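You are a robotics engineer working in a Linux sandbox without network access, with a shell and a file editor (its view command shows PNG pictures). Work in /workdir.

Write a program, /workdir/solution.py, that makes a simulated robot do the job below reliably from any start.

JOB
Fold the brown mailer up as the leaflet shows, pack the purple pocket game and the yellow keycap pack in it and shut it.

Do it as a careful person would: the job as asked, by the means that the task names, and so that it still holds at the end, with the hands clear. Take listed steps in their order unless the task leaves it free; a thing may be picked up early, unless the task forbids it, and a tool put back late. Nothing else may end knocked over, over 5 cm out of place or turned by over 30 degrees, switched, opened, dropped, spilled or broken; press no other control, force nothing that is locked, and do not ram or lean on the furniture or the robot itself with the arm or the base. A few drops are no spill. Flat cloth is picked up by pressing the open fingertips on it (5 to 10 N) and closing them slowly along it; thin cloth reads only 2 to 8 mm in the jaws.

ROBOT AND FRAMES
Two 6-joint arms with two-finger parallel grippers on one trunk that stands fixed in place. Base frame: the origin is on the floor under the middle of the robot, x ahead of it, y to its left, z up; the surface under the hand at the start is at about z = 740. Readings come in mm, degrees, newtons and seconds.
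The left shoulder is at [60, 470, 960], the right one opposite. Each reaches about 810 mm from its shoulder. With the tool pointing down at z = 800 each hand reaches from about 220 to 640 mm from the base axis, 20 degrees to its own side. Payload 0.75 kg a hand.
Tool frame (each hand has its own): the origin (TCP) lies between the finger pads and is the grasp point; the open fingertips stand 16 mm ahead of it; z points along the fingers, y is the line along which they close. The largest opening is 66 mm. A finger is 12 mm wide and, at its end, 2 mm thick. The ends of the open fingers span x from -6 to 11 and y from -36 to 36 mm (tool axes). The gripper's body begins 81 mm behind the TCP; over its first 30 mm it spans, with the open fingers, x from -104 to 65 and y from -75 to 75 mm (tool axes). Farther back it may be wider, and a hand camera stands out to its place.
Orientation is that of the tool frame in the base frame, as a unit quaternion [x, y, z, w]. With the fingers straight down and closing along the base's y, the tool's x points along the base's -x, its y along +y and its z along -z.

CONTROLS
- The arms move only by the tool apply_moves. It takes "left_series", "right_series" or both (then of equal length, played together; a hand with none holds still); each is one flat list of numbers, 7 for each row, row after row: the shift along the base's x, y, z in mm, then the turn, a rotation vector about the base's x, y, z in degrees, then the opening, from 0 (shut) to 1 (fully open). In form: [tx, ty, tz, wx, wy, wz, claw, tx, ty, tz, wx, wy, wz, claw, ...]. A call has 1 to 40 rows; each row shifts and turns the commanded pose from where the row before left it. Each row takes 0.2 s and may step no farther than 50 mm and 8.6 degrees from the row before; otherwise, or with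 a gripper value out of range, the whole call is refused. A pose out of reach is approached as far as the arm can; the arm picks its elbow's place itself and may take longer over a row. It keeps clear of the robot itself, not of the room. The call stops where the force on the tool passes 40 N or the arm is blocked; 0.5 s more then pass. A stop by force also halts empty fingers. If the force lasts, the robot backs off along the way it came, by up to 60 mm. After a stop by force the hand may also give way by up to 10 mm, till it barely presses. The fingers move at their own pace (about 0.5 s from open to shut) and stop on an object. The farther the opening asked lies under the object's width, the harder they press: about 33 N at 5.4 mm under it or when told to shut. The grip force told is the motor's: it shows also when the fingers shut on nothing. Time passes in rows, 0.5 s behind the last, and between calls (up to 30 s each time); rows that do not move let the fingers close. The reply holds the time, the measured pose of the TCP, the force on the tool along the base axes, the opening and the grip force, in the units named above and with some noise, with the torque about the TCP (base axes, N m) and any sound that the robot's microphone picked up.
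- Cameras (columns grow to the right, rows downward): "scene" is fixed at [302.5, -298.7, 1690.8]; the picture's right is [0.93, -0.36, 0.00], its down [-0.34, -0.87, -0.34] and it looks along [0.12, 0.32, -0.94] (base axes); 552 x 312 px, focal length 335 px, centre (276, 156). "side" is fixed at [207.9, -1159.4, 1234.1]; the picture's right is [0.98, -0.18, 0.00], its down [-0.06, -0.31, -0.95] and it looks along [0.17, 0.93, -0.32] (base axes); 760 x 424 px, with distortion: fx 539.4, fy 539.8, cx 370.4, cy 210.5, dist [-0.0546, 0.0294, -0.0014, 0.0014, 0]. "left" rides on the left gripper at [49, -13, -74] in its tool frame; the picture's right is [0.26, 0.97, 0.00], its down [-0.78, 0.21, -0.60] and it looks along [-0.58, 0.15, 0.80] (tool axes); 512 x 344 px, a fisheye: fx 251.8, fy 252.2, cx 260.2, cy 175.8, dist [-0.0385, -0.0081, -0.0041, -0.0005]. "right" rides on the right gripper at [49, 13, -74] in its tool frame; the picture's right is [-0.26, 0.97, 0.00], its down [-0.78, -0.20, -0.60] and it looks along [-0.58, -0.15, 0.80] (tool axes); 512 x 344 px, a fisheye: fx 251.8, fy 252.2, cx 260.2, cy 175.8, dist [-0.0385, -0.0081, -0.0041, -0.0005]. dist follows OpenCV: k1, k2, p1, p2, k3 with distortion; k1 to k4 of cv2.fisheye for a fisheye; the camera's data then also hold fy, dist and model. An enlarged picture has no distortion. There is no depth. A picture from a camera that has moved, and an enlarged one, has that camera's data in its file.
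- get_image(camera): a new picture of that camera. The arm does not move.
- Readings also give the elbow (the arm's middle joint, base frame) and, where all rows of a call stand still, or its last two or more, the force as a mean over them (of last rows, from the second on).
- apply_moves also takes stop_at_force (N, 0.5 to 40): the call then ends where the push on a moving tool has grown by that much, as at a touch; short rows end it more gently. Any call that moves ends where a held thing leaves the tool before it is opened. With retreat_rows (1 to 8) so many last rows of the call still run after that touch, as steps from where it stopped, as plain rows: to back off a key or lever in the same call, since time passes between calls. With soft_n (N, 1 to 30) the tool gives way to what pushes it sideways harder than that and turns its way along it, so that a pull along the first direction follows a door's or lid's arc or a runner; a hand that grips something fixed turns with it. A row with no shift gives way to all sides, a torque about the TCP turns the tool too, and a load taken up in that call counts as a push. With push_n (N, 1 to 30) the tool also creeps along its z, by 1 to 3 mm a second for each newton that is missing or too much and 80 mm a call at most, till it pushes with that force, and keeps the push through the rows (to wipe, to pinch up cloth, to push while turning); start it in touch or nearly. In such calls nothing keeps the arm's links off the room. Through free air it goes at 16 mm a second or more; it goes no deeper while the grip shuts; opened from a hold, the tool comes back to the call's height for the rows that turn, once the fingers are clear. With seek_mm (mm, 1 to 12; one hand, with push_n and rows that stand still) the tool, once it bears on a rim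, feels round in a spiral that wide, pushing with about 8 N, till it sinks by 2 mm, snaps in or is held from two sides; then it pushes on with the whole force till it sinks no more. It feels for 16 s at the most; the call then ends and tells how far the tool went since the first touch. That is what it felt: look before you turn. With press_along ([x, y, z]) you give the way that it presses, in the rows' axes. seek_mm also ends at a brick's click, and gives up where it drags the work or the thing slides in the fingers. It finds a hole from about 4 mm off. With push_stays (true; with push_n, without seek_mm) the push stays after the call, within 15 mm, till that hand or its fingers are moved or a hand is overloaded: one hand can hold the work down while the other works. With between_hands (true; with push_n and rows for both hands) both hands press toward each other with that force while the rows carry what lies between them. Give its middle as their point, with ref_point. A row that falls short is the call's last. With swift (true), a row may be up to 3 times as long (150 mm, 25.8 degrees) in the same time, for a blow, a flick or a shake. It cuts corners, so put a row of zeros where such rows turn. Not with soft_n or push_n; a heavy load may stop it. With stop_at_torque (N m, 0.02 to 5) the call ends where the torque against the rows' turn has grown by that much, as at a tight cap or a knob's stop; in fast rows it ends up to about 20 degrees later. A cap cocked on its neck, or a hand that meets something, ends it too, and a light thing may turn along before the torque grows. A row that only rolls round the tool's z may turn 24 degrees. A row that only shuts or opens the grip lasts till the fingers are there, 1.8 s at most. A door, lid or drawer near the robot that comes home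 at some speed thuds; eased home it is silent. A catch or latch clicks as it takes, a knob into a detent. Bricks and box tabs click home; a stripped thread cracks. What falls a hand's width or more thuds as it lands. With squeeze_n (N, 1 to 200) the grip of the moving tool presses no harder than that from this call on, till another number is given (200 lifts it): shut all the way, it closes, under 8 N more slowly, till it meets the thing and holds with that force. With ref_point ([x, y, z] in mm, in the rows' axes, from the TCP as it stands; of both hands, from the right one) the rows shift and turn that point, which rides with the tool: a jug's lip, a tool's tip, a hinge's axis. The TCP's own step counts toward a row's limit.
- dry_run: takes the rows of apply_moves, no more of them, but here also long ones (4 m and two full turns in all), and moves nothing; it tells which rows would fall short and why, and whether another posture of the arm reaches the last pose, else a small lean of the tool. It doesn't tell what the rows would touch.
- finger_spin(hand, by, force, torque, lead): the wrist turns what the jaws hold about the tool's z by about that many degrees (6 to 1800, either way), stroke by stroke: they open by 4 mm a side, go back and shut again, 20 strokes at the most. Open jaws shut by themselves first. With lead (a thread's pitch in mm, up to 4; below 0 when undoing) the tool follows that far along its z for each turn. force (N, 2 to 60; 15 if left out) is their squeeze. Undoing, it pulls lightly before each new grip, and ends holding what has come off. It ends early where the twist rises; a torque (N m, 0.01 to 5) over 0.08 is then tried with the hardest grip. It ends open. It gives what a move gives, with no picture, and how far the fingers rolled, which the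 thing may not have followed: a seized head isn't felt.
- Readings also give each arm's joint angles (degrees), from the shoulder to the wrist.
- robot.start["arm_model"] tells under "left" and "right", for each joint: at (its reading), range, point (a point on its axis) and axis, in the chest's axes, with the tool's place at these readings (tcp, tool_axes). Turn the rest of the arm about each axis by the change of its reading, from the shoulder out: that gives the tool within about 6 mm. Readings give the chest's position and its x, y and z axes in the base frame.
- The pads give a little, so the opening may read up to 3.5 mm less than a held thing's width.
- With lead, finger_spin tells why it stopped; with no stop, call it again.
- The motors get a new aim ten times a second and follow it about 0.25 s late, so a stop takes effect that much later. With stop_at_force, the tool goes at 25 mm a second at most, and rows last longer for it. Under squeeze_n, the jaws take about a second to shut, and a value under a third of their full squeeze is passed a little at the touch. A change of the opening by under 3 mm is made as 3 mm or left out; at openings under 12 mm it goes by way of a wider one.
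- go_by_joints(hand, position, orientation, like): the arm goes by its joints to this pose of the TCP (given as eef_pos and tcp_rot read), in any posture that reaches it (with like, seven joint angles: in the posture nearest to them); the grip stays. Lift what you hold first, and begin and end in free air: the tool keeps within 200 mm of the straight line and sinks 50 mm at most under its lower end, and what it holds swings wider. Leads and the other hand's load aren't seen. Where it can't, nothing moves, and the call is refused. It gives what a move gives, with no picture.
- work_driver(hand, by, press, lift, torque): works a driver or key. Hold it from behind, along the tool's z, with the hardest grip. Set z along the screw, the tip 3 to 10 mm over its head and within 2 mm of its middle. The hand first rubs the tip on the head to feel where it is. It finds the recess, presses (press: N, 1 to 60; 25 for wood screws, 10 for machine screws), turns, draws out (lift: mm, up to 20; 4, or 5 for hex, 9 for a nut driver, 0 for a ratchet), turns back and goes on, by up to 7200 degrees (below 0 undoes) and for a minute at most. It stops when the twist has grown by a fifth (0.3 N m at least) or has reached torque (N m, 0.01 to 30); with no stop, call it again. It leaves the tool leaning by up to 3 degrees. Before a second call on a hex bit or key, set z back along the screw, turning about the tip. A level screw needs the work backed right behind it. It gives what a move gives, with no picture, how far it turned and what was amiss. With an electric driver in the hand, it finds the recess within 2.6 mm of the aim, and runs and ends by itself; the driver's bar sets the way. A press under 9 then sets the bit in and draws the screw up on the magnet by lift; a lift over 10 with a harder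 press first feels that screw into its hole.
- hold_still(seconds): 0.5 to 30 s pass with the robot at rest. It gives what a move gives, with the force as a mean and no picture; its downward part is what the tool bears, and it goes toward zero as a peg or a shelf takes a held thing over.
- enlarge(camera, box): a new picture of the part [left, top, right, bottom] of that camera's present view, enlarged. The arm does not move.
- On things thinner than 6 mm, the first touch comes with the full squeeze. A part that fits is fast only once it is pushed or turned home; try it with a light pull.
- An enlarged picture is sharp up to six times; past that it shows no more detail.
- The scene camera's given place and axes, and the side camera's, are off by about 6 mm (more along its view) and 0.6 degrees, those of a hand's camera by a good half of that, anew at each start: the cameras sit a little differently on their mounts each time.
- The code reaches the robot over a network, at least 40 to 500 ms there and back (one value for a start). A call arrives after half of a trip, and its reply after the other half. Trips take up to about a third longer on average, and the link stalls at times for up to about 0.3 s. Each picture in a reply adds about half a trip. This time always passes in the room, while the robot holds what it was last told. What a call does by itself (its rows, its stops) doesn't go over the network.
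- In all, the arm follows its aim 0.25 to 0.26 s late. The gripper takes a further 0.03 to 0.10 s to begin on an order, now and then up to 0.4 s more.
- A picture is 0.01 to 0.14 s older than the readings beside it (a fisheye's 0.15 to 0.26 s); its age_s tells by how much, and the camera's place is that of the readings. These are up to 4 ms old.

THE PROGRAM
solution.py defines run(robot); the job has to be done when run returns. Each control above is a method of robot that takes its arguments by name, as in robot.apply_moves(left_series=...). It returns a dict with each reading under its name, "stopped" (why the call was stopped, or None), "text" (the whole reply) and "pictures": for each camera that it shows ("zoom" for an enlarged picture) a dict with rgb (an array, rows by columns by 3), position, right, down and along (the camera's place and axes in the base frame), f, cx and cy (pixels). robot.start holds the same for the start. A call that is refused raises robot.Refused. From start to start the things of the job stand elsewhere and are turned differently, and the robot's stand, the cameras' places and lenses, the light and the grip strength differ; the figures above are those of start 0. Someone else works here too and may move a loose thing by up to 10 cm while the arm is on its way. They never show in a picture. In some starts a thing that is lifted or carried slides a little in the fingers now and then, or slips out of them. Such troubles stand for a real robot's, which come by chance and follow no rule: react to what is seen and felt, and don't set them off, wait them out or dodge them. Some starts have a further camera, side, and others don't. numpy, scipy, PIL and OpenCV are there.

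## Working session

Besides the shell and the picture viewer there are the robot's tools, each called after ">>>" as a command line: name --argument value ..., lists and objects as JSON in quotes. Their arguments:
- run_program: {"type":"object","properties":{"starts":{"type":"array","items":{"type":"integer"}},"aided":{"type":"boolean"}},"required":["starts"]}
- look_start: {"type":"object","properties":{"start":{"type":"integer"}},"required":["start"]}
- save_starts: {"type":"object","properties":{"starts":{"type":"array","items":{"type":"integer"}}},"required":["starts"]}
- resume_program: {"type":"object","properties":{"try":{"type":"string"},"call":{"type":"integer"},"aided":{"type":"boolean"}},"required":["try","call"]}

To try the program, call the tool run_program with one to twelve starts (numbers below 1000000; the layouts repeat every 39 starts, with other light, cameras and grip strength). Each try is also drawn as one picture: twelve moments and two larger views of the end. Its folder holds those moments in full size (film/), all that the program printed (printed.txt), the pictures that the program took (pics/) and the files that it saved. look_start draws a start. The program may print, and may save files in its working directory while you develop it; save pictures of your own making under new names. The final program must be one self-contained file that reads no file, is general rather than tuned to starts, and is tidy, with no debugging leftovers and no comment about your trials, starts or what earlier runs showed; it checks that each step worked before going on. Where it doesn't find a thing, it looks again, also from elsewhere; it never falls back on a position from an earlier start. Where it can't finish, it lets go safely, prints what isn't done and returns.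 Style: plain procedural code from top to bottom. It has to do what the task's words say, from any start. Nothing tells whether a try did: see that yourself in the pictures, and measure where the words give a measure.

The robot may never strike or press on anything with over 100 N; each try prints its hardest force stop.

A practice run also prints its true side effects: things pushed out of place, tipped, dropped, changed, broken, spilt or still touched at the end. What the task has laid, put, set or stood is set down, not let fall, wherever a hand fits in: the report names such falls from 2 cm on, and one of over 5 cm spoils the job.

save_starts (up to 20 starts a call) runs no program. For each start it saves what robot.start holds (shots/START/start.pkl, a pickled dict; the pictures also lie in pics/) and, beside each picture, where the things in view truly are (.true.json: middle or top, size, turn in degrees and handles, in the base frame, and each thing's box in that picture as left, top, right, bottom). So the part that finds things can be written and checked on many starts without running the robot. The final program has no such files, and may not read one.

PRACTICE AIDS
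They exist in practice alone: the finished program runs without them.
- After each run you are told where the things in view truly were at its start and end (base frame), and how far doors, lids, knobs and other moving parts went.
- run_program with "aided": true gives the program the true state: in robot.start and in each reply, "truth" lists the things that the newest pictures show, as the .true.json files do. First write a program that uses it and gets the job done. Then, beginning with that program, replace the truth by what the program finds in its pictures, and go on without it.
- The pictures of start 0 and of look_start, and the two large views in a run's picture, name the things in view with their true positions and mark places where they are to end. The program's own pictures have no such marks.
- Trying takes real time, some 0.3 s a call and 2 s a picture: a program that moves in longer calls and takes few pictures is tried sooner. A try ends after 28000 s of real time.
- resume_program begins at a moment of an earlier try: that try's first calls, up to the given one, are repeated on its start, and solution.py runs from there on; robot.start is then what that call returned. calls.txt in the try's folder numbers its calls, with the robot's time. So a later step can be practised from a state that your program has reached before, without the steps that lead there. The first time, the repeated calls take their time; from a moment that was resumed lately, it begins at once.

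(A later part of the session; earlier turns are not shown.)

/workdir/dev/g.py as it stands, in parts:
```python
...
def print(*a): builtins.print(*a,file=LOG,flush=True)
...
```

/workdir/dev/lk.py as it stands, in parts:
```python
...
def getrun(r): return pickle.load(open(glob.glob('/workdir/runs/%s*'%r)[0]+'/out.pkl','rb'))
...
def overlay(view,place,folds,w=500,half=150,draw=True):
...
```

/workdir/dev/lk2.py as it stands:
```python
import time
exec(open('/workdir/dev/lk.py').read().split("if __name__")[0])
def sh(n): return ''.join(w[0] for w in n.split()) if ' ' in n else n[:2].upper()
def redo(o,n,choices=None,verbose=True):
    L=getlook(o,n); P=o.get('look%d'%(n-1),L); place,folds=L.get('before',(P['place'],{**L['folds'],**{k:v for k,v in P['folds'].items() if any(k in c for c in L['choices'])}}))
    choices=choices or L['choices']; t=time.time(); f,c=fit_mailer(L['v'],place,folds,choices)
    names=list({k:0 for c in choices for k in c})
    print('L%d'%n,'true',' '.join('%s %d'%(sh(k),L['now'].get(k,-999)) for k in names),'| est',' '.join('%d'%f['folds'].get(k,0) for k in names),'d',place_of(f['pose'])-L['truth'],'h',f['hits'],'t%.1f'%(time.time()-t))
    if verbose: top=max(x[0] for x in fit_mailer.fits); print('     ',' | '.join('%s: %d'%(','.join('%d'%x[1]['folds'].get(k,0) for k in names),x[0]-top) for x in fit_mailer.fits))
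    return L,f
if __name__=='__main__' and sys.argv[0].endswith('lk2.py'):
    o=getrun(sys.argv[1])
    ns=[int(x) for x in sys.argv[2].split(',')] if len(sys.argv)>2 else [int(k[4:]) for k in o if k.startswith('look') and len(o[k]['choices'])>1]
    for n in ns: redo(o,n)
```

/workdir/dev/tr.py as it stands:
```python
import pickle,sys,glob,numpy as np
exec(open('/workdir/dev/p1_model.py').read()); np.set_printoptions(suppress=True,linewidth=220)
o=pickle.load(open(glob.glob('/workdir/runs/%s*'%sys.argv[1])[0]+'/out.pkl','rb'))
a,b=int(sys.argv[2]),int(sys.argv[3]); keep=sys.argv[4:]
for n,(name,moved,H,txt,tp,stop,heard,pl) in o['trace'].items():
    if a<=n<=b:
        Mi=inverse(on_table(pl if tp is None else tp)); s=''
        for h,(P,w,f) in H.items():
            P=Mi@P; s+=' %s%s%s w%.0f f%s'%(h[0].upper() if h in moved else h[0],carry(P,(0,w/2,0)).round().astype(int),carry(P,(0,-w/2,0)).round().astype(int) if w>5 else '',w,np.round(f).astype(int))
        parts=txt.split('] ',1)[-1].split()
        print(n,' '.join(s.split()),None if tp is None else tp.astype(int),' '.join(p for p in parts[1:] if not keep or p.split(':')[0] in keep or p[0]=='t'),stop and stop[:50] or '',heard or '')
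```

>>> run_program --starts '[1,13,24,27,33,36]' --aided true

```text
start 1: the program ran to its end; ended at 119 s after 66 calls; force stops 0; side effects: mailer is still touched; mailer back is still touched; picture: runs/074_start1/film.png
truly, at the start (base frame, mm): brown mailer middle [292.0, -172.0, 741.0], turned -72.0 degrees; purple pocket game middle [256.0, 206.0, 748.0], turned -117.0 degrees; brown mailer inside top [296.0, -171.0, 743.0], turned -72.0 degrees; yellow keycap pack middle [287.0, -443.0, 748.0], turned 126.0 degrees; brown mailer left wall top middle [247.0, -35.0, 741.0], turned to 0.0 degrees (shut 90.0, open 0.0); brown mailer left inner wall middle [237.0, -6.0, 741.0], turned to 0.0 degrees (shut 90.0, open 0.0); brown mailer left back ear middle [335.0, -49.0, 741.0], turned to 0.0 degrees (shut 90.0, open 0.0); brown mailer left outer wall middle [257.0, -66.0, 741.0], turned to -0.0 degrees (shut 90.0, open 0.0); brown mailer right inner wall middle [348.0, -338.0, 741.0], turned to 0.0 degrees (shut 90.0, open 0.0); brown mailer right wall top middle [338.0, -308.0, 741.0], turned to 0.0 degrees (shut 90.0, open 0.0); brown mailer left lid wing middle [416.0, -33.0, 741.0], turned to 0.0 degrees (shut 90.0, open 0.0); brown mailer left front ear middle [184.0, -100.0, 741.0], turned to -0.0 degrees (shut 90.0, open 0.0); brown mailer back wall middle [369.0, -146.0, 741.0], turned to -0.0 degrees (shut 90.0, open 0.0); brown mailer right outer wall middle [328.0, -278.0, 741.0], turned to -0.0 degrees (shut 90.0, open 0.0); brown mailer right back ear middle [400.0, -244.0, 741.0], turned to 0.0 degrees (shut 90.0, open 0.0); brown mailer right front ear middle [249.0, -295.0, 741.0], turned to -0.0 degrees (shut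 90.0, open 0.0)
truly, at the end (base frame, mm): brown mailer middle [269.0, -80.0, 741.0], turned -87.0 degrees; purple pocket game middle [458.0, 423.0, 748.0], turned 90.0 degrees; brown mailer inside top [273.0, -79.0, 743.0], turned -87.0 degrees; yellow keycap pack middle [287.0, -443.0, 748.0], turned 126.0 degrees; brown mailer right back ear middle [354.0, -178.0, 742.0], turned to 0.1 degrees (shut 90.0, open 0.0); brown mailer back wall middle [350.0, -76.0, 741.0], turned to -0.0 degrees (shut 90.0, open 0.0); brown mailer right outer wall middle [275.0, -191.0, 741.0], turned to 0.0 degrees (shut 90.0, open 0.0); brown mailer right lid wing middle [434.0, -164.0, 742.0], turned to 0.2 degrees (shut 90.0, open 0.0); brown mailer lid middle [430.0, -72.0, 742.0], turned to 0.0 degrees (shut 90.0, open 0.0); brown mailer right wall top middle [276.0, -223.0, 742.0], turned to 0.0 degrees (shut 90.0, open 0.0); brown mailer right inner wall middle [278.0, -254.0, 742.0], turned to 0.0 degrees (shut 90.0, open 0.0); brown mailer right front ear middle [195.0, -186.0, 742.0], turned to 0.0 degrees (shut 90.0, open 0.0); brown mailer front wall middle [189.0, -83.0, 742.0], turned to 0.1 degrees (shut 90.0, open 0.0); brown mailer left back ear middle [344.0, 27.0, 742.0], turned to 0.4 degrees (shut 90.0, open 0.0); brown mailer tuck flap middle [505.0, -68.0, 742.0], turned to -0.0 degrees (shut 90.0, open 0.0); brown mailer left lid wing middle [426.0, 21.0, 742.0], turned to 0.4 degrees (shut 90.0, open 0.0)
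truly, parts that move: brown mailer left wall top turns from 90 (shut) to 0 (open) degrees: 0 at the start, 0 to 0 on the way, 0 at the end; brown mailer left inner wall turns from 90 (shut) to 0 (open) degrees: 0 at the start, 0 to 0 on the way, 0 at the end; brown mailer left back ear turns from 90 (shut) to 0 (open) degrees: 0 at the start, 0 to 0.4 on the way, 0.4 at the end; brown mailer left outer wall turns from 90 (shut) to 0 (open) degrees: -0 at the start, -0 to -0 on the way, 0 at the end; brown mailer right inner wall turns from 90 (shut) to 0 (open) degrees: 0 at the start, 0 to 0 on the way, 0 at the end; brown mailer right wall top turns from 90 (shut) to 0 (open) degrees: 0 at the start, 0 to 0 on the way, 0 at the end; brown mailer left lid wing turns from 90 (shut) to 0 (open) degrees: 0 at the start, 0 to 0.4 on the way, 0.4 at the end; brown mailer left front ear turns from 90 (shut) to 0 (open) degrees: -0 at the start, -0 to -0 on the way, -0 at the end
FAILED in 1: <run_path>.Stuck: the mailer could not be slid into place retries {} ['scene', 'right', 'left', 'side'] right

start 13: the program ran to its end; ended at 997 s after 414 calls; force stops 0; side effects: none; picture: runs/074_start13/film.png
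truly, at the start (base frame, mm): brown mailer middle [276.0, 10.0, 741.0], turned -57.0 degrees; purple pocket game middle [374.0, 321.0, 748.0], turned 142.0 degrees; brown mailer inside top [279.0, 12.0, 743.0], turned -57.0 degrees; yellow keycap pack middle [299.0, -244.0, 748.0], turned -73.0 degrees; brown mailer left back ear middle [287.0, 140.0, 741.0], turned to 0.0 degrees (shut 90.0, open 0.0); brown mailer left lid wing middle [361.0, 175.0, 741.0], turned to 0.0 degrees (shut 90.0, open 0.0); brown mailer back wall middle [344.0, 54.0, 741.0], turned to -0.0 degrees (shut 90.0, open 0.0); brown mailer lid middle [411.0, 97.0, 741.0], turned to -0.0 degrees (shut 90.0, open 0.0); brown mailer left outer wall middle [216.0, 105.0, 741.0], turned to -0.0 degrees (shut 90.0, open 0.0); brown mailer left wall top middle [198.0, 131.0, 741.0], turned to 0.0 degrees (shut 90.0, open 0.0); brown mailer tuck flap middle [475.0, 138.0, 741.0], turned to -0.0 degrees (shut 90.0, open 0.0); brown mailer left inner wall middle [181.0, 158.0, 741.0], turned to 0.0 degrees (shut 90.0, open 0.0); brown mailer right lid wing middle [462.0, 19.0, 741.0], turned to 0.0 degrees (shut 90.0, open 0.0); brown mailer right back ear middle [399.0, -33.0, 741.0], turned to 0.0 degrees (shut 90.0, open 0.0); brown mailer left front ear middle [153.0, 54.0, 741.0], turned to -0.0 degrees (shut 90.0, open 0.0); brown mailer right front ear middle [265.0, -119.0, 741.0], turned to -0.0 degrees (shut 90.0, open 0.0)
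truly, at the end (base frame, mm): brown mailer middle [380.0, -3.0, 741.0], turned -85.0 degrees; purple pocket game middle [382.0, -1.0, 751.0], turned -85.0 degrees; brown mailer inside top [384.0, -2.0, 743.0], turned -85.0 degrees; yellow keycap pack middle [385.0, -3.0, 768.0], turned -85.0 degrees; brown mailer left wall top middle [373.0, 77.0, 798.0], turned to 93.6 degrees (shut 90.0, open 0.0); brown mailer right wall top middle [387.0, -82.0, 798.0], turned to 93.7 degrees (shut 90.0, open 0.0); brown mailer left outer wall middle [372.0, 81.0, 770.0], turned to 89.5 degrees (shut 90.0, open 0.0); brown mailer right front ear middle [357.0, -85.0, 769.0], turned to 89.4 degrees (shut 90.0, open 0.0); brown mailer left front ear middle [343.0, 75.0, 769.0], turned to 89.5 degrees (shut 90.0, open 0.0); brown mailer right outer wall middle [387.0, -86.0, 770.0], turned to 89.5 degrees (shut 90.0, open 0.0); brown mailer left inner wall middle [373.0, 74.0, 770.0], turned to 85.6 degrees (shut 90.0, open 0.0); brown mailer left lid wing middle [374.0, 68.0, 775.0], turned to 92.8 degrees (shut 90.0, open 0.0); brown mailer left back ear middle [401.0, 80.0, 768.0], turned to 89.5 degrees (shut 90.0, open 0.0); brown mailer right inner wall middle [387.0, -79.0, 770.0], turned to 85.5 degrees (shut 90.0, open 0.0); brown mailer right lid wing middle [387.0, -73.0, 775.0], turned to 93.9 degrees (shut 90.0, open 0.0); brown mailer right back ear middle [416.0, -80.0, 768.0], turned to 89.5 degrees (shut 90.0, open 0.0)
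truly, parts that move: brown mailer left back ear turns from 90 (shut) to 0 (open) degrees: 0 at the start, -38.1 to 159.8 on the way, 89.5 at the end; brown mailer left lid wing turns from 90 (shut) to 0 (open) degrees: 0 at the start, -5.7 to 159.1 on the way, 92.8 at the end; brown mailer back wall turns from 90 (shut) to 0 (open) degrees: -0 at the start, -0.1 to 151.3 on the way, 91.2 at the end; brown mailer lid turns from 90 (shut) to 0 (open) degrees: -0 at the start, -1.5 to 91.4 on the way, 91.4 at the end; brown mailer left outer wall turns from 90 (shut) to 0 (open) degrees: -0 at the start, -0.4 to 90.5 on the way, 89.5 at the end; brown mailer left wall top turns from 90 (shut) to 0 (open) degrees: 0 at the start, -0.2 to 98.6 on the way, 93.6 at the end; brown mailer tuck flap turns from 90 (shut) to 0 (open) degrees: -0 at the start, -0 to 123.4 on the way, 88.2 at the end; brown mailer left inner wall turns from 90 (shut) to 0 (open) degrees: 0 at the start, 0 to 108.6 on the way, 85.6 at the end
DONE retries {} ['scene', 'right', 'left', 'side'] left

start 24: the program ran to its end; ended at 1216 s after 499 calls; force stops 0; side effects: none; picture: runs/074_start24/film.png
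truly, at the start (base frame, mm): brown mailer middle [296.0, -11.0, 741.0], turned -55.0 degrees; purple pocket game middle [323.0, 333.0, 748.0], turned 6.0 degrees; brown mailer inside top [299.0, -9.0, 743.0], turned -55.0 degrees; yellow keycap pack middle [263.0, -246.0, 748.0], turned 148.0 degrees; brown mailer right front ear middle [289.0, -141.0, 741.0], turned to -0.0 degrees (shut 90.0, open 0.0); brown mailer right wall top middle [377.0, -130.0, 741.0], turned to 0.0 degrees (shut 90.0, open 0.0); brown mailer right outer wall middle [359.0, -103.0, 741.0], turned to -0.0 degrees (shut 90.0, open 0.0); brown mailer right inner wall middle [395.0, -155.0, 741.0], turned to 0.0 degrees (shut 90.0, open 0.0); brown mailer left outer wall middle [232.0, 81.0, 741.0], turned to -0.0 degrees (shut 90.0, open 0.0); brown mailer left back ear middle [303.0, 119.0, 741.0], turned to 0.0 degrees (shut 90.0, open 0.0); brown mailer left wall top middle [214.0, 107.0, 741.0], turned to 0.0 degrees (shut 90.0, open 0.0); brown mailer left inner wall middle [197.0, 133.0, 741.0], turned to 0.0 degrees (shut 90.0, open 0.0); brown mailer front wall middle [229.0, -57.0, 741.0], turned to 0.0 degrees (shut 90.0, open 0.0); brown mailer back wall middle [363.0, 35.0, 741.0], turned to -0.0 degrees (shut 90.0, open 0.0); brown mailer left front ear middle [172.0, 28.0, 741.0], turned to -0.0 degrees (shut 90.0, open 0.0); brown mailer right back ear middle [420.0, -51.0, 741.0], turned to 0.0 degrees (shut 90.0, open 0.0)
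truly, at the end (base frame, mm): brown mailer middle [359.0, 7.0, 741.0], turned -87.0 degrees; purple pocket game middle [359.0, 9.0, 751.0], turned 94.0 degrees; brown mailer inside top [363.0, 7.0, 743.0], turned -87.0 degrees; yellow keycap pack middle [363.0, 7.0, 768.0], turned 93.0 degrees; brown mailer left wall top middle [354.0, 87.0, 798.0], turned to 94.1 degrees (shut 90.0, open 0.0); brown mailer right wall top middle [363.0, -73.0, 798.0], turned to 94.5 degrees (shut 90.0, open 0.0); brown mailer left outer wall middle [354.0, 90.0, 770.0], turned to 89.5 degrees (shut 90.0, open 0.0); brown mailer left front ear middle [324.0, 85.0, 769.0], turned to 89.5 degrees (shut 90.0, open 0.0); brown mailer left inner wall middle [354.0, 83.0, 770.0], turned to 85.2 degrees (shut 90.0, open 0.0); brown mailer left lid wing middle [356.0, 78.0, 775.0], turned to 93.0 degrees (shut 90.0, open 0.0); brown mailer left back ear middle [383.0, 89.0, 768.0], turned to 89.5 degrees (shut 90.0, open 0.0); brown mailer right outer wall middle [363.0, -76.0, 770.0], turned to 89.5 degrees (shut 90.0, open 0.0); brown mailer right front ear middle [333.0, -75.0, 769.0], turned to 89.5 degrees (shut 90.0, open 0.0); brown mailer right inner wall middle [363.0, -69.0, 770.0], turned to 84.8 degrees (shut 90.0, open 0.0); brown mailer right lid wing middle [364.0, -65.0, 775.0], turned to 88.9 degrees (shut 90.0, open 0.0); brown mailer right back ear middle [392.0, -71.0, 768.0], turned to 89.5 degrees (shut 90.0, open 0.0)
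truly, parts that move: brown mailer right front ear turns from 90 (shut) to 0 (open) degrees: -0 at the start, -30.6 to 161.5 on the way, 89.5 at the end; brown mailer right wall top turns from 90 (shut) to 0 (open) degrees: 0 at the start, -0.5 to 98.1 on the way, 94.5 at the end; brown mailer right outer wall turns from 90 (shut) to 0 (open) degrees: -0 at the start, -0.3 to 90.6 on the way, 89.5 at the end; brown mailer right inner wall turns from 90 (shut) to 0 (open) degrees: 0 at the start, 0 to 109 on the way, 84.8 at the end; brown mailer left outer wall turns from 90 (shut) to 0 (open) degrees: -0 at the start, -0.2 to 90.5 on the way, 89.5 at the end; brown mailer left back ear turns from 90 (shut) to 0 (open) degrees: 0 at the start, -36.9 to 158.4 on the way, 89.5 at the end; brown mailer left wall top turns from 90 (shut) to 0 (open) degrees: 0 at the start, -0.3 to 98.5 on the way, 94.1 at the end; brown mailer left inner wall turns from 90 (shut) to 0 (open) degrees: 0 at the start, 0 to 109.2 on the way, 85.2 at the end
DONE retries {'hook:lw': 2, 'hook:FR': 4} ['scene', 'right', 'left', 'side'] left

start 27: the program ran to its end; ended at 1086 s after 415 calls; force stops 0; side effects: none; picture: runs/074_start27/film.png
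truly, at the start (base frame, mm): brown mailer middle [232.0, -96.0, 741.0], turned -76.0 degrees; purple pocket game middle [262.0, 258.0, 748.0], turned -12.0 degrees; brown mailer inside top [236.0, -95.0, 743.0], turned -76.0 degrees; yellow keycap pack middle [331.0, -368.0, 748.0], turned -13.0 degrees; brown mailer left lid wing middle [366.0, 33.0, 741.0], turned to 0.0 degrees (shut 90.0, open 0.0); brown mailer left back ear middle [285.0, 23.0, 741.0], turned to 0.0 degrees (shut 90.0, open 0.0); brown mailer lid middle [388.0, -57.0, 741.0], turned to -0.0 degrees (shut 90.0, open 0.0); brown mailer back wall middle [311.0, -77.0, 741.0], turned to -0.0 degrees (shut 90.0, open 0.0); brown mailer tuck flap middle [461.0, -39.0, 741.0], turned to -0.0 degrees (shut 90.0, open 0.0); brown mailer left outer wall middle [205.0, 12.0, 741.0], turned to -0.0 degrees (shut 90.0, open 0.0); brown mailer right inner wall middle [275.0, -266.0, 741.0], turned to 0.0 degrees (shut 90.0, open 0.0); brown mailer left wall top middle [197.0, 43.0, 741.0], turned to 0.0 degrees (shut 90.0, open 0.0); brown mailer left inner wall middle [190.0, 73.0, 741.0], turned to 0.0 degrees (shut 90.0, open 0.0); brown mailer right wall top middle [268.0, -236.0, 741.0], turned to 0.0 degrees (shut 90.0, open 0.0); brown mailer right back ear middle [335.0, -177.0, 741.0], turned to 0.0 degrees (shut 90.0, open 0.0); brown mailer right outer wall middle [260.0, -205.0, 741.0], turned to -0.0 degrees (shut 90.0, open 0.0)
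truly, at the end (base frame, mm): brown mailer middle [359.0, -10.0, 741.0], turned -91.0 degrees; purple pocket game middle [362.0, -8.0, 751.0], turned -91.0 degrees; brown mailer inside top [363.0, -10.0, 743.0], turned -91.0 degrees; yellow keycap pack middle [362.0, -10.0, 768.0], turned -91.0 degrees; brown mailer right wall top middle [358.0, -90.0, 798.0], turned to 94.6 degrees (shut 90.0, open 0.0); brown mailer right lid wing middle [354.0, -81.0, 795.0], turned to 92.8 degrees (shut 90.0, open 0.0); brown mailer left wall top middle [360.0, 70.0, 798.0], turned to 94.4 degrees (shut 90.0, open 0.0); brown mailer right outer wall middle [358.0, -94.0, 770.0], turned to 89.5 degrees (shut 90.0, open 0.0); brown mailer right front ear middle [328.0, -90.0, 769.0], turned to 89.5 degrees (shut 90.0, open 0.0); brown mailer right inner wall middle [358.0, -86.0, 770.0], turned to 84.7 degrees (shut 90.0, open 0.0); brown mailer left lid wing middle [356.0, 61.0, 795.0], turned to 92.4 degrees (shut 90.0, open 0.0); brown mailer right back ear middle [387.0, -91.0, 768.0], turned to 89.5 degrees (shut 90.0, open 0.0); brown mailer left outer wall middle [360.0, 74.0, 770.0], turned to 89.5 degrees (shut 90.0, open 0.0); brown mailer left inner wall middle [360.0, 66.0, 770.0], turned to 84.8 degrees (shut 90.0, open 0.0); brown mailer left back ear middle [389.0, 70.0, 768.0], turned to 89.5 degrees (shut 90.0, open 0.0); brown mailer lid middle [362.0, -10.0, 814.0], turned to 71.0 degrees (shut 90.0, open 0.0)
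truly, parts that move: brown mailer left lid wing turns from 90 (shut) to 0 (open) degrees: 0 at the start, -5.7 to 158.6 on the way, 92.4 at the end; brown mailer left back ear turns from 90 (shut) to 0 (open) degrees: 0 at the start, -36.5 to 158.5 on the way, 89.5 at the end; brown mailer lid turns from 90 (shut) to 0 (open) degrees: -0 at the start, -1.5 to 73.2 on the way, 71 at the end; brown mailer back wall turns from 90 (shut) to 0 (open) degrees: -0 at the start, -0.1 to 150.9 on the way, 91.2 at the end; brown mailer tuck flap turns from 90 (shut) to 0 (open) degrees: -0 at the start, -0 to 124.1 on the way, 102.8 at the end; brown mailer left outer wall turns from 90 (shut) to 0 (open) degrees: -0 at the start, -0.2 to 90.5 on the way, 89.5 at the end; brown mailer right inner wall turns from 90 (shut) to 0 (open) degrees: 0 at the start, 0 to 107.4 on the way, 84.7 at the end; brown mailer left wall top turns from 90 (shut) to 0 (open) degrees: 0 at the start, -0.1 to 98.9 on the way, 94.4 at the end
DONE retries {} ['scene', 'right', 'left', 'side'] left

start 33: the program ran to its end; ended at 1013 s after 397 calls; force stops 0; side effects: none; picture: runs/074_start33/film.png
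truly, at the start (base frame, mm): brown mailer middle [382.0, -56.0, 741.0], turned -120.0 degrees; purple pocket game middle [415.0, 323.0, 748.0], turned 82.0 degrees; brown mailer inside top [385.0, -58.0, 743.0], turned -120.0 degrees; yellow keycap pack middle [405.0, -312.0, 748.0], turned 121.0 degrees; brown mailer right wall top middle [309.0, -180.0, 741.0], turned to 0.0 degrees (shut 90.0, open 0.0); brown mailer right inner wall middle [294.0, -207.0, 741.0], turned to 0.0 degrees (shut 90.0, open 0.0); brown mailer right outer wall middle [325.0, -152.0, 741.0], turned to -0.0 degrees (shut 90.0, open 0.0); brown mailer right back ear middle [399.0, -185.0, 741.0], turned to 0.0 degrees (shut 90.0, open 0.0); brown mailer right front ear middle [261.0, -105.0, 741.0], turned to -0.0 degrees (shut 90.0, open 0.0); brown mailer left front ear middle [365.0, 73.0, 741.0], turned to -0.0 degrees (shut 90.0, open 0.0); brown mailer front wall middle [312.0, -15.0, 741.0], turned to 0.0 degrees (shut 90.0, open 0.0); brown mailer right lid wing middle [474.0, -217.0, 741.0], turned to 0.0 degrees (shut 90.0, open 0.0); brown mailer left outer wall middle [438.0, 41.0, 741.0], turned to -0.0 degrees (shut 90.0, open 0.0); brown mailer back wall middle [452.0, -96.0, 741.0], turned to -0.0 degrees (shut 90.0, open 0.0); brown mailer left wall top middle [454.0, 69.0, 741.0], turned to 0.0 degrees (shut 90.0, open 0.0); brown mailer left inner wall middle [470.0, 96.0, 741.0], turned to 0.0 degrees (shut 90.0, open 0.0)
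truly, at the end (base frame, mm): brown mailer middle [409.0, 0.0, 741.0], turned -91.0 degrees; purple pocket game middle [412.0, 1.0, 751.0], turned 89.0 degrees; brown mailer inside top [413.0, 0.0, 743.0], turned -91.0 degrees; yellow keycap pack middle [413.0, -1.0, 768.0], turned 89.0 degrees; brown mailer right wall top middle [407.0, -80.0, 798.0], turned to 94.2 degrees (shut 90.0, open 0.0); brown mailer left wall top middle [410.0, 81.0, 798.0], turned to 93.0 degrees (shut 90.0, open 0.0); brown mailer right front ear middle [377.0, -79.0, 769.0], turned to 89.4 degrees (shut 90.0, open 0.0); brown mailer left front ear middle [381.0, 81.0, 769.0], turned to 89.4 degrees (shut 90.0, open 0.0); brown mailer right outer wall middle [407.0, -83.0, 770.0], turned to 89.5 degrees (shut 90.0, open 0.0); brown mailer left outer wall middle [410.0, 84.0, 770.0], turned to 89.5 degrees (shut 90.0, open 0.0); brown mailer right inner wall middle [407.0, -76.0, 770.0], turned to 85.0 degrees (shut 90.0, open 0.0); brown mailer right lid wing middle [408.0, -72.0, 775.0], turned to 88.9 degrees (shut 90.0, open 0.0); brown mailer left inner wall middle [410.0, 77.0, 770.0], turned to 86.3 degrees (shut 90.0, open 0.0); brown mailer left lid wing middle [411.0, 72.0, 775.0], turned to 89.8 degrees (shut 90.0, open 0.0); brown mailer right back ear middle [436.0, -80.0, 768.0], turned to 89.5 degrees (shut 90.0, open 0.0); brown mailer left back ear middle [439.0, 80.0, 768.0], turned to 89.5 degrees (shut 90.0, open 0.0)
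truly, parts that move: brown mailer right wall top turns from 90 (shut) to 0 (open) degrees: 0 at the start, -0.3 to 98.7 on the way, 94.2 at the end; brown mailer right inner wall turns from 90 (shut) to 0 (open) degrees: 0 at the start, 0 to 107.3 on the way, 85 at the end; brown mailer right outer wall turns from 90 (shut) to 0 (open) degrees: -0 at the start, -0.2 to 90.5 on the way, 89.5 at the end; brown mailer right back ear turns from 90 (shut) to 0 (open) degrees: 0 at the start, -34.3 to 158.6 on the way, 89.5 at the end; brown mailer right front ear turns from 90 (shut) to 0 (open) degrees: -0 at the start, -27.8 to 159.5 on the way, 89.4 at the end; brown mailer left front ear turns from 90 (shut) to 0 (open) degrees: -0 at the start, -27.8 to 161.8 on the way, 89.4 at the end; brown mailer front wall turns from 90 (shut) to 0 (open) degrees: 0 at the start, 0 to 148.6 on the way, 89.3 at the end; brown mailer right lid wing turns from 90 (shut) to 0 (open) degrees: 0 at the start, -5.4 to 147.6 on the way, 88.9 at the end
DONE retries {} ['scene', 'right', 'left', 'side'] right

start 36: the program ran to its end; ended at 1046 s after 407 calls; force stops 0; side effects: none; picture: runs/074_start36/film.png
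truly, at the start (base frame, mm): brown mailer middle [274.0, 113.0, 741.0], turned -88.0 degrees; purple pocket game middle [258.0, 372.0, 748.0], turned 29.0 degrees; brown mailer inside top [278.0, 113.0, 743.0], turned -88.0 degrees; yellow keycap pack middle [284.0, -276.0, 748.0], turned 138.0 degrees; brown mailer right inner wall middle [281.0, -62.0, 741.0], turned to 0.0 degrees (shut 90.0, open 0.0); brown mailer right wall top middle [280.0, -31.0, 741.0], turned to 0.0 degrees (shut 90.0, open 0.0); brown mailer left inner wall middle [266.0, 288.0, 741.0], turned to 0.0 degrees (shut 90.0, open 0.0); brown mailer right outer wall middle [279.0, 1.0, 741.0], turned to -0.0 degrees (shut 90.0, open 0.0); brown mailer left back ear middle [349.0, 219.0, 741.0], turned to 0.0 degrees (shut 90.0, open 0.0); brown mailer left wall top middle [267.0, 257.0, 741.0], turned to 0.0 degrees (shut 90.0, open 0.0); brown mailer right front ear middle [199.0, 7.0, 741.0], turned to -0.0 degrees (shut 90.0, open 0.0); brown mailer right back ear middle [358.0, 14.0, 741.0], turned to 0.0 degrees (shut 90.0, open 0.0); brown mailer left lid wing middle [430.0, 213.0, 741.0], turned to 0.0 degrees (shut 90.0, open 0.0); brown mailer left outer wall middle [269.0, 225.0, 741.0], turned to -0.0 degrees (shut 90.0, open 0.0); brown mailer right lid wing middle [439.0, 27.0, 741.0], turned to 0.0 degrees (shut 90.0, open 0.0); brown mailer front wall middle [193.0, 109.0, 741.0], turned to 0.0 degrees (shut 90.0, open 0.0)
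truly, at the end (base frame, mm): brown mailer middle [372.0, -8.0, 741.0], turned -90.0 degrees; purple pocket game middle [377.0, -7.0, 751.0], turned 91.0 degrees; brown mailer inside top [376.0, -8.0, 743.0], turned -90.0 degrees; yellow keycap pack middle [370.0, -10.0, 768.0], turned 90.0 degrees; brown mailer right wall top middle [373.0, -89.0, 798.0], turned to 93.7 degrees (shut 90.0, open 0.0); brown mailer left wall top middle [372.0, 72.0, 798.0], turned to 94.3 degrees (shut 90.0, open 0.0); brown mailer right lid wing middle [368.0, -79.0, 797.0], turned to 93.4 degrees (shut 90.0, open 0.0); brown mailer right outer wall middle [373.0, -92.0, 770.0], turned to 89.5 degrees (shut 90.0, open 0.0); brown mailer right front ear middle [342.0, -89.0, 769.0], turned to 89.5 degrees (shut 90.0, open 0.0); brown mailer left lid wing middle [368.0, 63.0, 797.0], turned to 91.1 degrees (shut 90.0, open 0.0); brown mailer right inner wall middle [373.0, -85.0, 770.0], turned to 85.5 degrees (shut 90.0, open 0.0); brown mailer left outer wall middle [372.0, 75.0, 770.0], turned to 89.5 degrees (shut 90.0, open 0.0); brown mailer left front ear middle [342.0, 72.0, 769.0], turned to 89.4 degrees (shut 90.0, open 0.0); brown mailer right back ear middle [402.0, -88.0, 768.0], turned to 89.5 degrees (shut 90.0, open 0.0); brown mailer left inner wall middle [372.0, 68.0, 770.0], turned to 85.0 degrees (shut 90.0, open 0.0); brown mailer left back ear middle [401.0, 72.0, 768.0], turned to 89.5 degrees (shut 90.0, open 0.0)
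truly, parts that move: brown mailer right inner wall turns from 90 (shut) to 0 (open) degrees: 0 at the start, 0 to 109.3 on the way, 85.5 at the end; brown mailer right wall top turns from 90 (shut) to 0 (open) degrees: 0 at the start, -0.1 to 98.6 on the way, 93.7 at the end; brown mailer left inner wall turns from 90 (shut) to 0 (open) degrees: 0 at the start, 0 to 109.3 on the way, 85 at the end; brown mailer right outer wall turns from 90 (shut) to 0 (open) degrees: -0 at the start, -0.3 to 90.5 on the way, 89.5 at the end; brown mailer left back ear turns from 90 (shut) to 0 (open) degrees: 0 at the start, -42.4 to 158.7 on the way, 89.5 at the end; brown mailer left wall top turns from 90 (shut) to 0 (open) degrees: 0 at the start, -0.1 to 98.9 on the way, 94.3 at the end; brown mailer right front ear turns from 90 (shut) to 0 (open) degrees: -0 at the start, -29.2 to 161.7 on the way, 89.5 at the end; brown mailer right back ear turns from 90 (shut) to 0 (open) degrees: 0 at the start, -42.4 to 160 on the way, 89.5 at the end
DONE retries {'hook:FR': 2} ['scene', 'right', 'left', 'side'] left
```

```bash
cd /workdir/runs; grep -h "held" 074_*/log.txt | grep -v STOP | cut -c1-120; for s in 27 36; do echo == $s; tail -6 074_start$s/log.txt | sed 's/ [lr][ti] [0-9]*\/[0-9]*//g' | cut -c1-140; done; echo == 1; grep -v '^  File\|^    ' 074_start1/log.txt | cut -c1-120 | sed -n 4,24p; cd ../dev; n=$(grep shut_lid ../runs/074_start27/log.txt | sed 's/.*@//'); python3 tr.py 074_start27 $((n+5)) $((n+17)) B L T F | cut -c1-150;  n=$(grep shut_lid ../runs/074_start36/log.txt | sed 's/.*@//'); python3 tr.py 074_start36 $((n+5)) $((n+17)) B L T F | cut -c1-150
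```

```text
  held poc h 71 shift [ 1.4 -0.1 -0.3] [-0.2 -1.4  0.4] est-true [ 3.6  2.2 -2.1] 0 @307
  held key h 72 shift [-1.1  0.7 -1.3] [-0.   0.6  0.2] est-true [ 2.4  3.8 -1.4] 0 @325
  held poc h 72 shift [-1.1 -0.5 -1.9] [ 0.3 -1.5 -0.8] est-true [ 2.6 -0.8 -1.4] 0 @393
  held key h 76 shift [-0.5  0.2 -1.1] [ 0.3  1.  -0.2] est-true [ 1.4  1.2 -1.7] 0 @411
  held poc h 82 shift [ 1.  -0.9 -3.9] [ 0.1 -4.3  0.4] est-true [-1.1  0.5 -1.1] 1 @309
  held key h 75 shift [ 2.7  0.2 -4.8] [ 0.3 -0.1  0.1] est-true [-1.3  3.5 -0.9] 0 @327
  held poc h 74 shift [-3.3 -0.3 -0.8] [ 0.2 -0.9 -0.3] est-true [-3.6 -4.4 -1.7] 0 @291
  held key h 88 shift [ 0.6 -0.3 -0.9] [ 0.2 -0.1  0.2] est-true [-5.2 -1.6 -0.2] 0 @309
  held poc h 70 shift [-1.3 -0.1 -0.5] [ 0.2 -1.5  0.4] est-true [ 1.9  3.4 -1.9] 0 @301
  held key h 69 shift [-1.   0.5 -1.5] [ 0.1  0.9 -0.2] est-true [ 1.6  4.8 -1.4] 1 @319
== 27
  L42 [363  -4  -1] h514 d[-1.1  2.6 -0.5] t0 lbe 93/89 FL 60/67 rw 83/92
  L43 [363  -1  -1] h434 d[-1.   6.1 -0.3] t2 lbe 93/89 FL 60/67
shut_lid r lid @395
   STOP 406 stopped in row 3 (right hand): the held thing left the tool; the commanded pose is now the
  L44 [358  -8  -1] h546 d[-0.9  2.2  0.1] t0 rw 83/92 lw 89/92 lbe 93/89
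CK 8 415 t 1084.4
== 36
  L39 [381  -3  -1] h531 d[ 3.1  4.2 -0. ] t0
  L40 [382   0  -1] h473 d[3.7 5.6 0.3] t1
shut_lid r lid @387
   STOP 398 stopped in row 6 (right hand): the held thing left the tool; the commanded pose is now the
  L41 [375  -5   0] h583 d[3.2 3.3 0.3] t0 rw 92/93 lw 87/91
CK 8 407 t 1044.7
== 1
CK 0 32 t 75.2
edge 150.0 room [np.float64(560.0), np.float64(554.0)]
  L1 [ 295 -168   19] h588 d[2.9 3.8 0.5] t0 
  L2 [ 296 -167   18] h579 d[2.7 4.1 0.5] t0 
slide r [283. -65.  -8.]
  L3 [270 -89   9] h567 d[ 2.3  3.1 -0. ] t0 
  L4 [273 -89   9] h625 d[2.4 3.7 0.6] t0 
  L5 [274 -88   9] h606 d[2.4 3.  0.5] t0 
slide r [283. -65.  -8.]
  L6 [268 -76   3] h573 d[2.4 2.7 0.6] t0 
slide r [283. -65.  -8.]
  L7 [276 -73   2] h583 d[2.3 3.5 0.5] t0 
slide r [283. -65.  -8.]
  L8 [272 -76   3] h575 d[ 2.6  3.6 -0.1] t0 
Traceback (most recent call last):
<run_path>.Stuck: the mailer could not be slid into place

400 l[-46 81 60][-12 81 60] w34 f[ 1 -3 20] R[-47 18 108][ -5 18 119] w43 f[-1 0 1] [363  -6  -1] t1 F:89 B:91 L:42 T:93  
401 l[-46 81 60][-12 81 60] w34 f[ 2 -3 19] R[-36 17 89][-11 17 110] w33 f[-3 -3 2] [363  -6  -1] t0 F:89 B:91 L:48 T:121  
402 l[-46 80 60][-12 80 60] w34 f[ 2 -6 19] R[-41 15 69][-20 15 94] w33 f[-2 -3 2] [363  -5  -1] t0 F:89 L:61 T:120  
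403 l[-45 80 60][-11 81 60] w34 f[ 1 -2 24] R[-41 15 69][-20 15 85] w27 f[-1 2 3] [363  -5  -1] t0 F:89 L:68 T:124  
404 L[-49 151 124][-15 151 124] w34 f[ 1 -2 -2] r[-43 14 68][-21 14 84] w27 f[-1 5 1] [365  -6  -2] t0 F:89 B:91 L:68 T:122  
405 L[ -8 274 169][-71 256 173] w66 f[ 1 -1 0] r[-43 15 68][-21 15 85] w28 f[0 2 2] [365  -7  -2] t0 F:89 B:91 L:69 T:121  
406 l[ -1 273 169][-64 256 173] w66 f[ 0 0 -1] R[-45 16 69][-23 16 80] w25 f[ 2 -2 2] [363  -6  -1] t0 F:89 B:91 L:72 T:121 stopped in row 3 (right ha
407 L[ -1 274 168][-65 256 172] w66 f[ 1 -1 0] R[-49 15 80][-23 15 80] w26 f[ 2 -1 8] [363  -5  -1] t0 F:89 B:91 L:72 T:118  
408 l[ -5 270 168][-68 251 172] w66 f[ 0 -1 0] R[-48 14 83][-22 15 80] w27 f[-3 -8 19] [362  -1  -2] t0 F:89 B:91 L:72 T:118  
409 l[ -5 270 168][-68 251 172] w66 f[1 0 0] R[-49 15 83][-22 15 80] w27 f[ 3 0 24] [362  -1  -2] t0 F:89 B:91 L:73 T:119  
410 l[ -5 270 168][-68 251 172] w66 f[ 0 -1 0] r[-49 15 82][-23 15 79] w27 f[ 2 2 22] [362  -1  -2] t0 F:89 B:91 L:73 T:120  
411 l[ 3 279 168][-60 261 172] w66 f[0 0 1] R[-50 -7 139][-25 -7 136] w24 f[ 1 2 -1] [359 -10  -1] t0 F:89 B:91 L:71 T:102  
412 l[ 3 279 168][-60 261 172] w66 f[1 0 0] R[ -51 -244 169][ 13 -260 165] w66 f[-2 0 -3] [359 -10  -1] t0  
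392 l[-42 82 60][-9 83 60] w34 f[ 2 -3 21] R[-44 18 108][ -4 19 119] w42 f[3 6 3] [378  -6  -1] t0 F:89 B:91 L:44 T:91  
393 l[-42 81 60][-9 82 60] w34 f[ 2 -4 21] R[-34 17 87][ -8 17 109] w34 f[0 6 2] [378  -5  -1] t0 F:89 B:91 L:50 T:120  
394 l[-42 81 60][-8 81 61] w34 f[ 2 -3 21] R[-37 15 70][-16 16 95] w33 f[-3 0 2] [378  -5  -1] t0 F:89 L:62 T:120  
395 l[-42 81 61][-8 82 61] w34 f[ 0 -2 23] R[-39 14 67][-17 14 84] w28 f[-2 1 2] [378  -5  -1] t0 F:89 L:71 T:121  
396 L[-43 154 128][ -9 153 128] w34 f[ 2 -2 0] r[-41 15 67][-18 15 84] w28 f[0 0 2] [380  -7  -1] t0 F:89 L:71 T:118  
397 L[-17 275 168][-80 257 173] w66 f[1 0 0] r[-40 14 67][-18 14 83] w28 f[-1 0 0] [380  -7  -1] t0 F:89 L:71 T:118  
398 l[-16 272 168][-79 254 173] w66 f[ 2 -1 1] R[-42 14 76][-17 14 83] w26 f[2 5 5] [379  -4  -1] t0 F:89 B:91 L:72 T:117 stopped in row 6 (right hand
399 L[-11 273 167][-74 256 172] w66 f[-1 1 0] R[-43 15 83][-17 15 83] w27 f[ 0 -1 11] [377  -5   0] t0 F:89 B:91 L:72 T:113  
400 l[-15 269 167][-79 251 172] w66 f[0 0 0] R[-45 15 86][-18 15 83] w27 f[ -4 -13 21] [377  -1  -1] t0 F:89 B:91 L:73 T:107  
401 l[-15 269 167][-78 251 172] w66 f[0 0 1] R[-45 15 85][-17 15 82] w28 f[ 3 2 23] [377  -1  -1] t0 F:89 B:91 L:73 T:101  
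402 l[-15 268 167][-78 250 172] w66 f[ 0 0 -1] r[-46 13 84][-18 14 81] w28 f[ 5 4 22] [377   0  -1] t0 F:88 B:91 L:74 T:100  
403 l[ -5 277 167][-69 260 172] w66 f[-1 0 0] R[-45 -7 139][-20 -7 136] w25 f[5 6 1] [372  -8   0] t0 F:88 B:91 L:68 T:103  
404 l[ -5 276 167][-69 260 172] w66 f[-1 0 0] R[ -70 -245 171][ -6 -262 166] w66 f[1 0 0] [372  -8   0] t0  
```

```bash
cd /workdir/dev; cat > /tmp/t.py <<'EOF'
exec(open('/workdir/dev/lk2.py').read())
rows=[]
for r,n in (('074_start27',44),('074_start36',41)):
    o=getrun(r); L,f=redo(o,n); print(L['folds'])
    rows.append(np.hstack([overlay(v,L['place'],L['folds'],400,half=110) for v in L['v']]))
cv2.imwrite('m.png',np.vstack(rows))
EOF
OMP_NUM_THREADS=1 python3 /tmp/t.py
```

```text
L44 true LI -999 FL -999 lw 92 rw 92 | est 86 88 89 83 d [-0.9  2.2  0.1] h 546 t1.2
      86,88,89,83: 0 | 2,70,89,83: -14449 | 25,70,88,83: -10047 | 39,69,89,83: -7810 | 71,69,89,83: -119 | 71,69,89,83: -113 | 71,15,89,83: -5662 | 71,98,0,83: -200 | 71,98,89,0: -271
{'left wing': np.float64(89.21101715660672), 'back': 89, 'lid': np.float64(86.01192855051791), 'front': 89, 'left back ear': np.float64(93.73601633881881), 'right back ear': np.float64(91.75963630224089), 'left front ear': np.float64(92.43174613832173), 'right front ear': np.float64(92.0), 'right inner': np.float64(98.0), 'right outer': np.float64(91.96385721991628), 'right top': np.float64(81.03758159989393), 'left inner': np.float64(98.0), 'left outer': np.float64(90.51200682508122), 'left top': np.float64(80.8657048610731), 'flap': np.float64(88.25148440268235), 'right wing': np.float64(83.59785534604156)}
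L41 true LI -999 FL -999 lw 91 rw 93 | est 87 88 87 92 d [3.2 3.3 0.3] h 583 t1.2
      87,88,87,92: 0 | 3,70,87,92: -12407 | 23,70,87,92: -6169 | 41,70,87,92: -3453 | 46,72,87,92: -3062 | 69,70,87,92: -3205 | 69,15,87,92: -5236 | 68,100,0,92: -1204 | 68,101,87,0: -2045
{'left wing': np.float64(87.86008728001698), 'back': 89, 'lid': np.float64(87.67256568381777), 'front': 89, 'left back ear': np.float64(92.26576965835172), 'right back ear': np.float64(91.21601353846036), 'left front ear': np.float64(92.0), 'right front ear': np.float64(91.96657895300982), 'right inner': np.float64(98.0), 'right outer': np.float64(91.19875324566033), 'right top': np.float64(80.07798601670132), 'left inner': np.float64(98.0), 'left outer': np.float64(86.12368630101892), 'left top': np.float64(80.5040750707681), 'flap': np.float64(88.2890794534827), 'right wing': np.float64(92.24686831804812)}
```

View /workdir/dev/m.png

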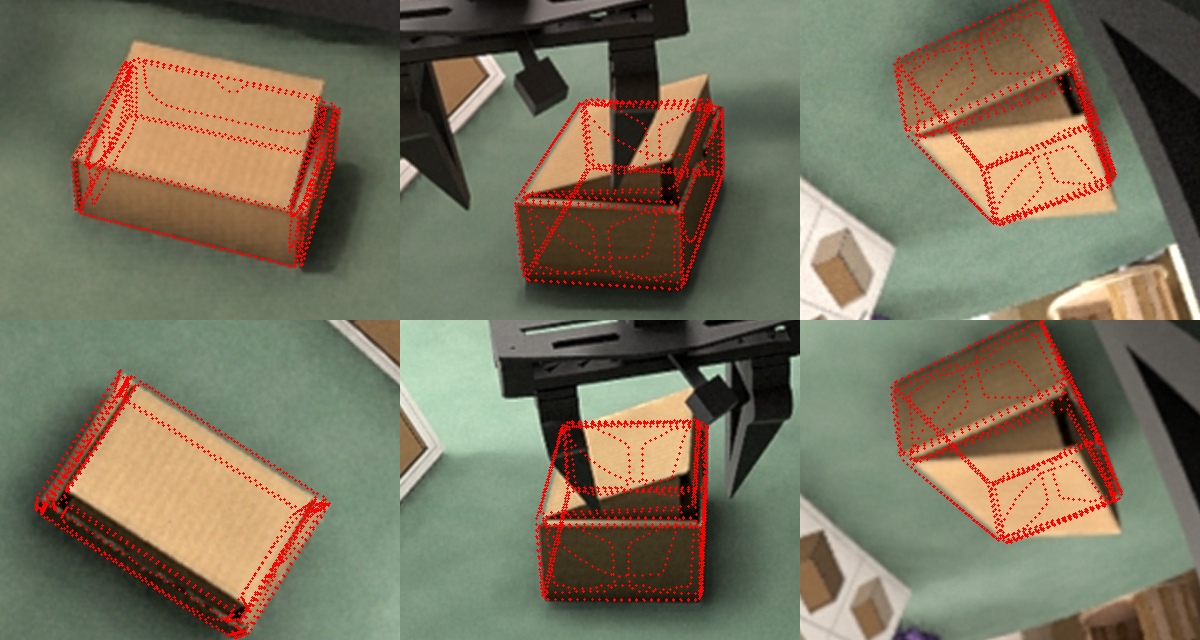

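```bash
cd /workdir/dev; python3 tr.py 074_start1 33 66 B | sed 's/ l\[[^R r]*[^Rr]* \([Rr]\)\[/ \1[/' | cut -c1-130; for s in 24 36; do grep -v '^  File\|^    \|pack' ../runs/074_start$s/log.txt | sed -n '3,/CK 3/p' | cut -c1-70 | awk '{printf "%s | ",$0} END{print ""}' | sed 's/ h[0-9]* d\[[^]]*\]//g; s/  */ /g'; done
```

```text
33 R[-104 -190 64][-123 -254 64] w66 f[ 0 0 -1] [276  10  33] t0  
37 R[-107 -190 5][-127 -253 5] w66 f[-1 -1 -1] [276  10  33] t0  
38 R[-109 -201 5][-122 -241 5] w42 f[1 1 0] [276  10  33] t0  
39 R[-110 -202 19][-123 -242 19] w42 f[-2 -2 -3] [276  10  33] t0  
40 R[-159 -440 22][-137 -404 22] w42 f[1 1 0] [276  10  33] t0  
41 R[-161 -439 5][-138 -404 5] w42 f[3 0 4] [276  10  33] t0  
42 R[-164 -445 85][-134 -399 85] w55 f[0 1 0] [276  10  33] t0  
43 R[-120 -235 173][ -75 -283 168] w66 f[2 0 0] [276  10  33] t0  
44 L[108 50 32][48 50 32] w60 f[-1 2 0] r[-120 -235 172][ -75 -283 168] w66 f[2 0 0] [276  10  33] t0  
48 L[105 52 6][45 52 6] w60 f[ 5 -7 14] r[-115 -237 172][ -69 -285 168] w66 f[2 0 1] [275  10  32] t0  
52 L[112 51 6][53 58 5] w60 f[ 5 2 18] r[ -83 -292 173][ -26 -326 169] w66 f[ 0 -1 0] [303  52  16] t0  
56 L[125 118 76][ 66 127 76] w60 f[1 0 0] r[ -82 -292 173][ -25 -326 169] w66 f[0 0 0] [302  52  16] t0  
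57 L[122 190 167][ 56 192 171] w66 f[3 0 0] r[ -82 -292 173][ -25 -326 169] w66 f[1 1 0] [302  52  16] t0  
58 L[105 51 31][46 52 31] w60 f[ 2 0 -1] r[ -82 -293 172][ -26 -326 168] w66 f[1 0 0] [302  52  16] t0  
62 L[104 51 6][45 51 5] w60 f[ 6 -6 14] r[ -83 -291 172][ -27 -324 168] w66 f[0 1 0] [303  51  16] t0  
66 L[105 51 6][46 56 5] w60 f[ 6 -2 12] r[ -73 -302 173][ -14 -332 169] w66 f[1 0 0] [306  59  13] t0  
 L1 [299 -12 34] t0 | L2 [299 -12 34] t0 | slide r [286. 65. 8.] | L3 [273 30 28] t0 | L4 [276 29 28] t0 | L5 [276 29 28] t0 | slide r [286. 65. 8.] | L6 [269 47 25] t0 | slide r [286. 65. 8.] | L7 [277 50 21] t0 | L8 [276 51 22] t0 | L9 [276 52 22] t0 | slide r [286. 65. 8.] | L10 [285 53 17] t0 | CK 1 97 t 191.8 | L11 [284 54 17] t0 | L12 [284 54 17] t0 | swing_back l back @105 | hook l left wing @105 | L13 [285 54 16] t0 | hook l left wing @115 | L14 [286 54 16] t0 lw 12/17 | slide r [396. 0. 0.] | L15 [383 4 0] t0 lw 12/0 LI 5/9 BA 85/79 | L16 [380 5 0] t0 BA 78/78 lw 4/3 | CK 2 143 t 317.8 | L17 [379 6 0] t0 | L18 [379 7 0] t0 | hook l front @154 | L19 [379 6 0] t0 | hook l front @164 | L20 [379 5 0] t0 | hook l front @174 | L21 [379 4 0] t0 FR 0/4 | hook l front @184 | L22 [380 3 -1] t0 | slide r [372. 0. 0.] | L23 [374 1 0] t0 | press_back l back @198 | L24 [373 1 0] t0 rbe -12/-16 BA 87/88 | slide r [383. 0. 0.] | L25 [387 -2 0] t0 rbe -12/-16 | press_front l front @210 | L26 [388 -2 0] t0 rbe -12/-16 rfe -8/-13 F | CK 3 219 t 511.7 | 
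 L1 [276 116 3] t0 | L2 [277 114 3] t0 | slide l [298. 65. 8.] | L3 [295 68 6] t0 | CK 1 65 t 139.9 | L4 [295 69 7] t0 | L5 [296 70 7] t0 | swing_back l back @73 | hook l left wing @73 | L6 [298 69 6] t0 | slide r [396. 0. 0.] | L7 [389 1 1] t0 lw 12/0 | L8 [389 1 1] t0 BA 80/79 lw 4/5 | CK 2 101 t 236.4 | L9 [388 1 1] t0 | L10 [390 2 1] t0 | hook l front @112 | L11 [389 2 1] t0 FR 0/6 | hook l front @122 | L12 [390 1 1] t0 FR 12/16 | press_back l back @132 | L13 [389 1 1] t0 rbe -12/-20 BA 91/89 FR 12/ | press_front l front @140 | L14 [390 1 1] t0 rfe -8/-12 rbe -12/-20 FR 8 | CK 3 149 t 369.7 | 
```

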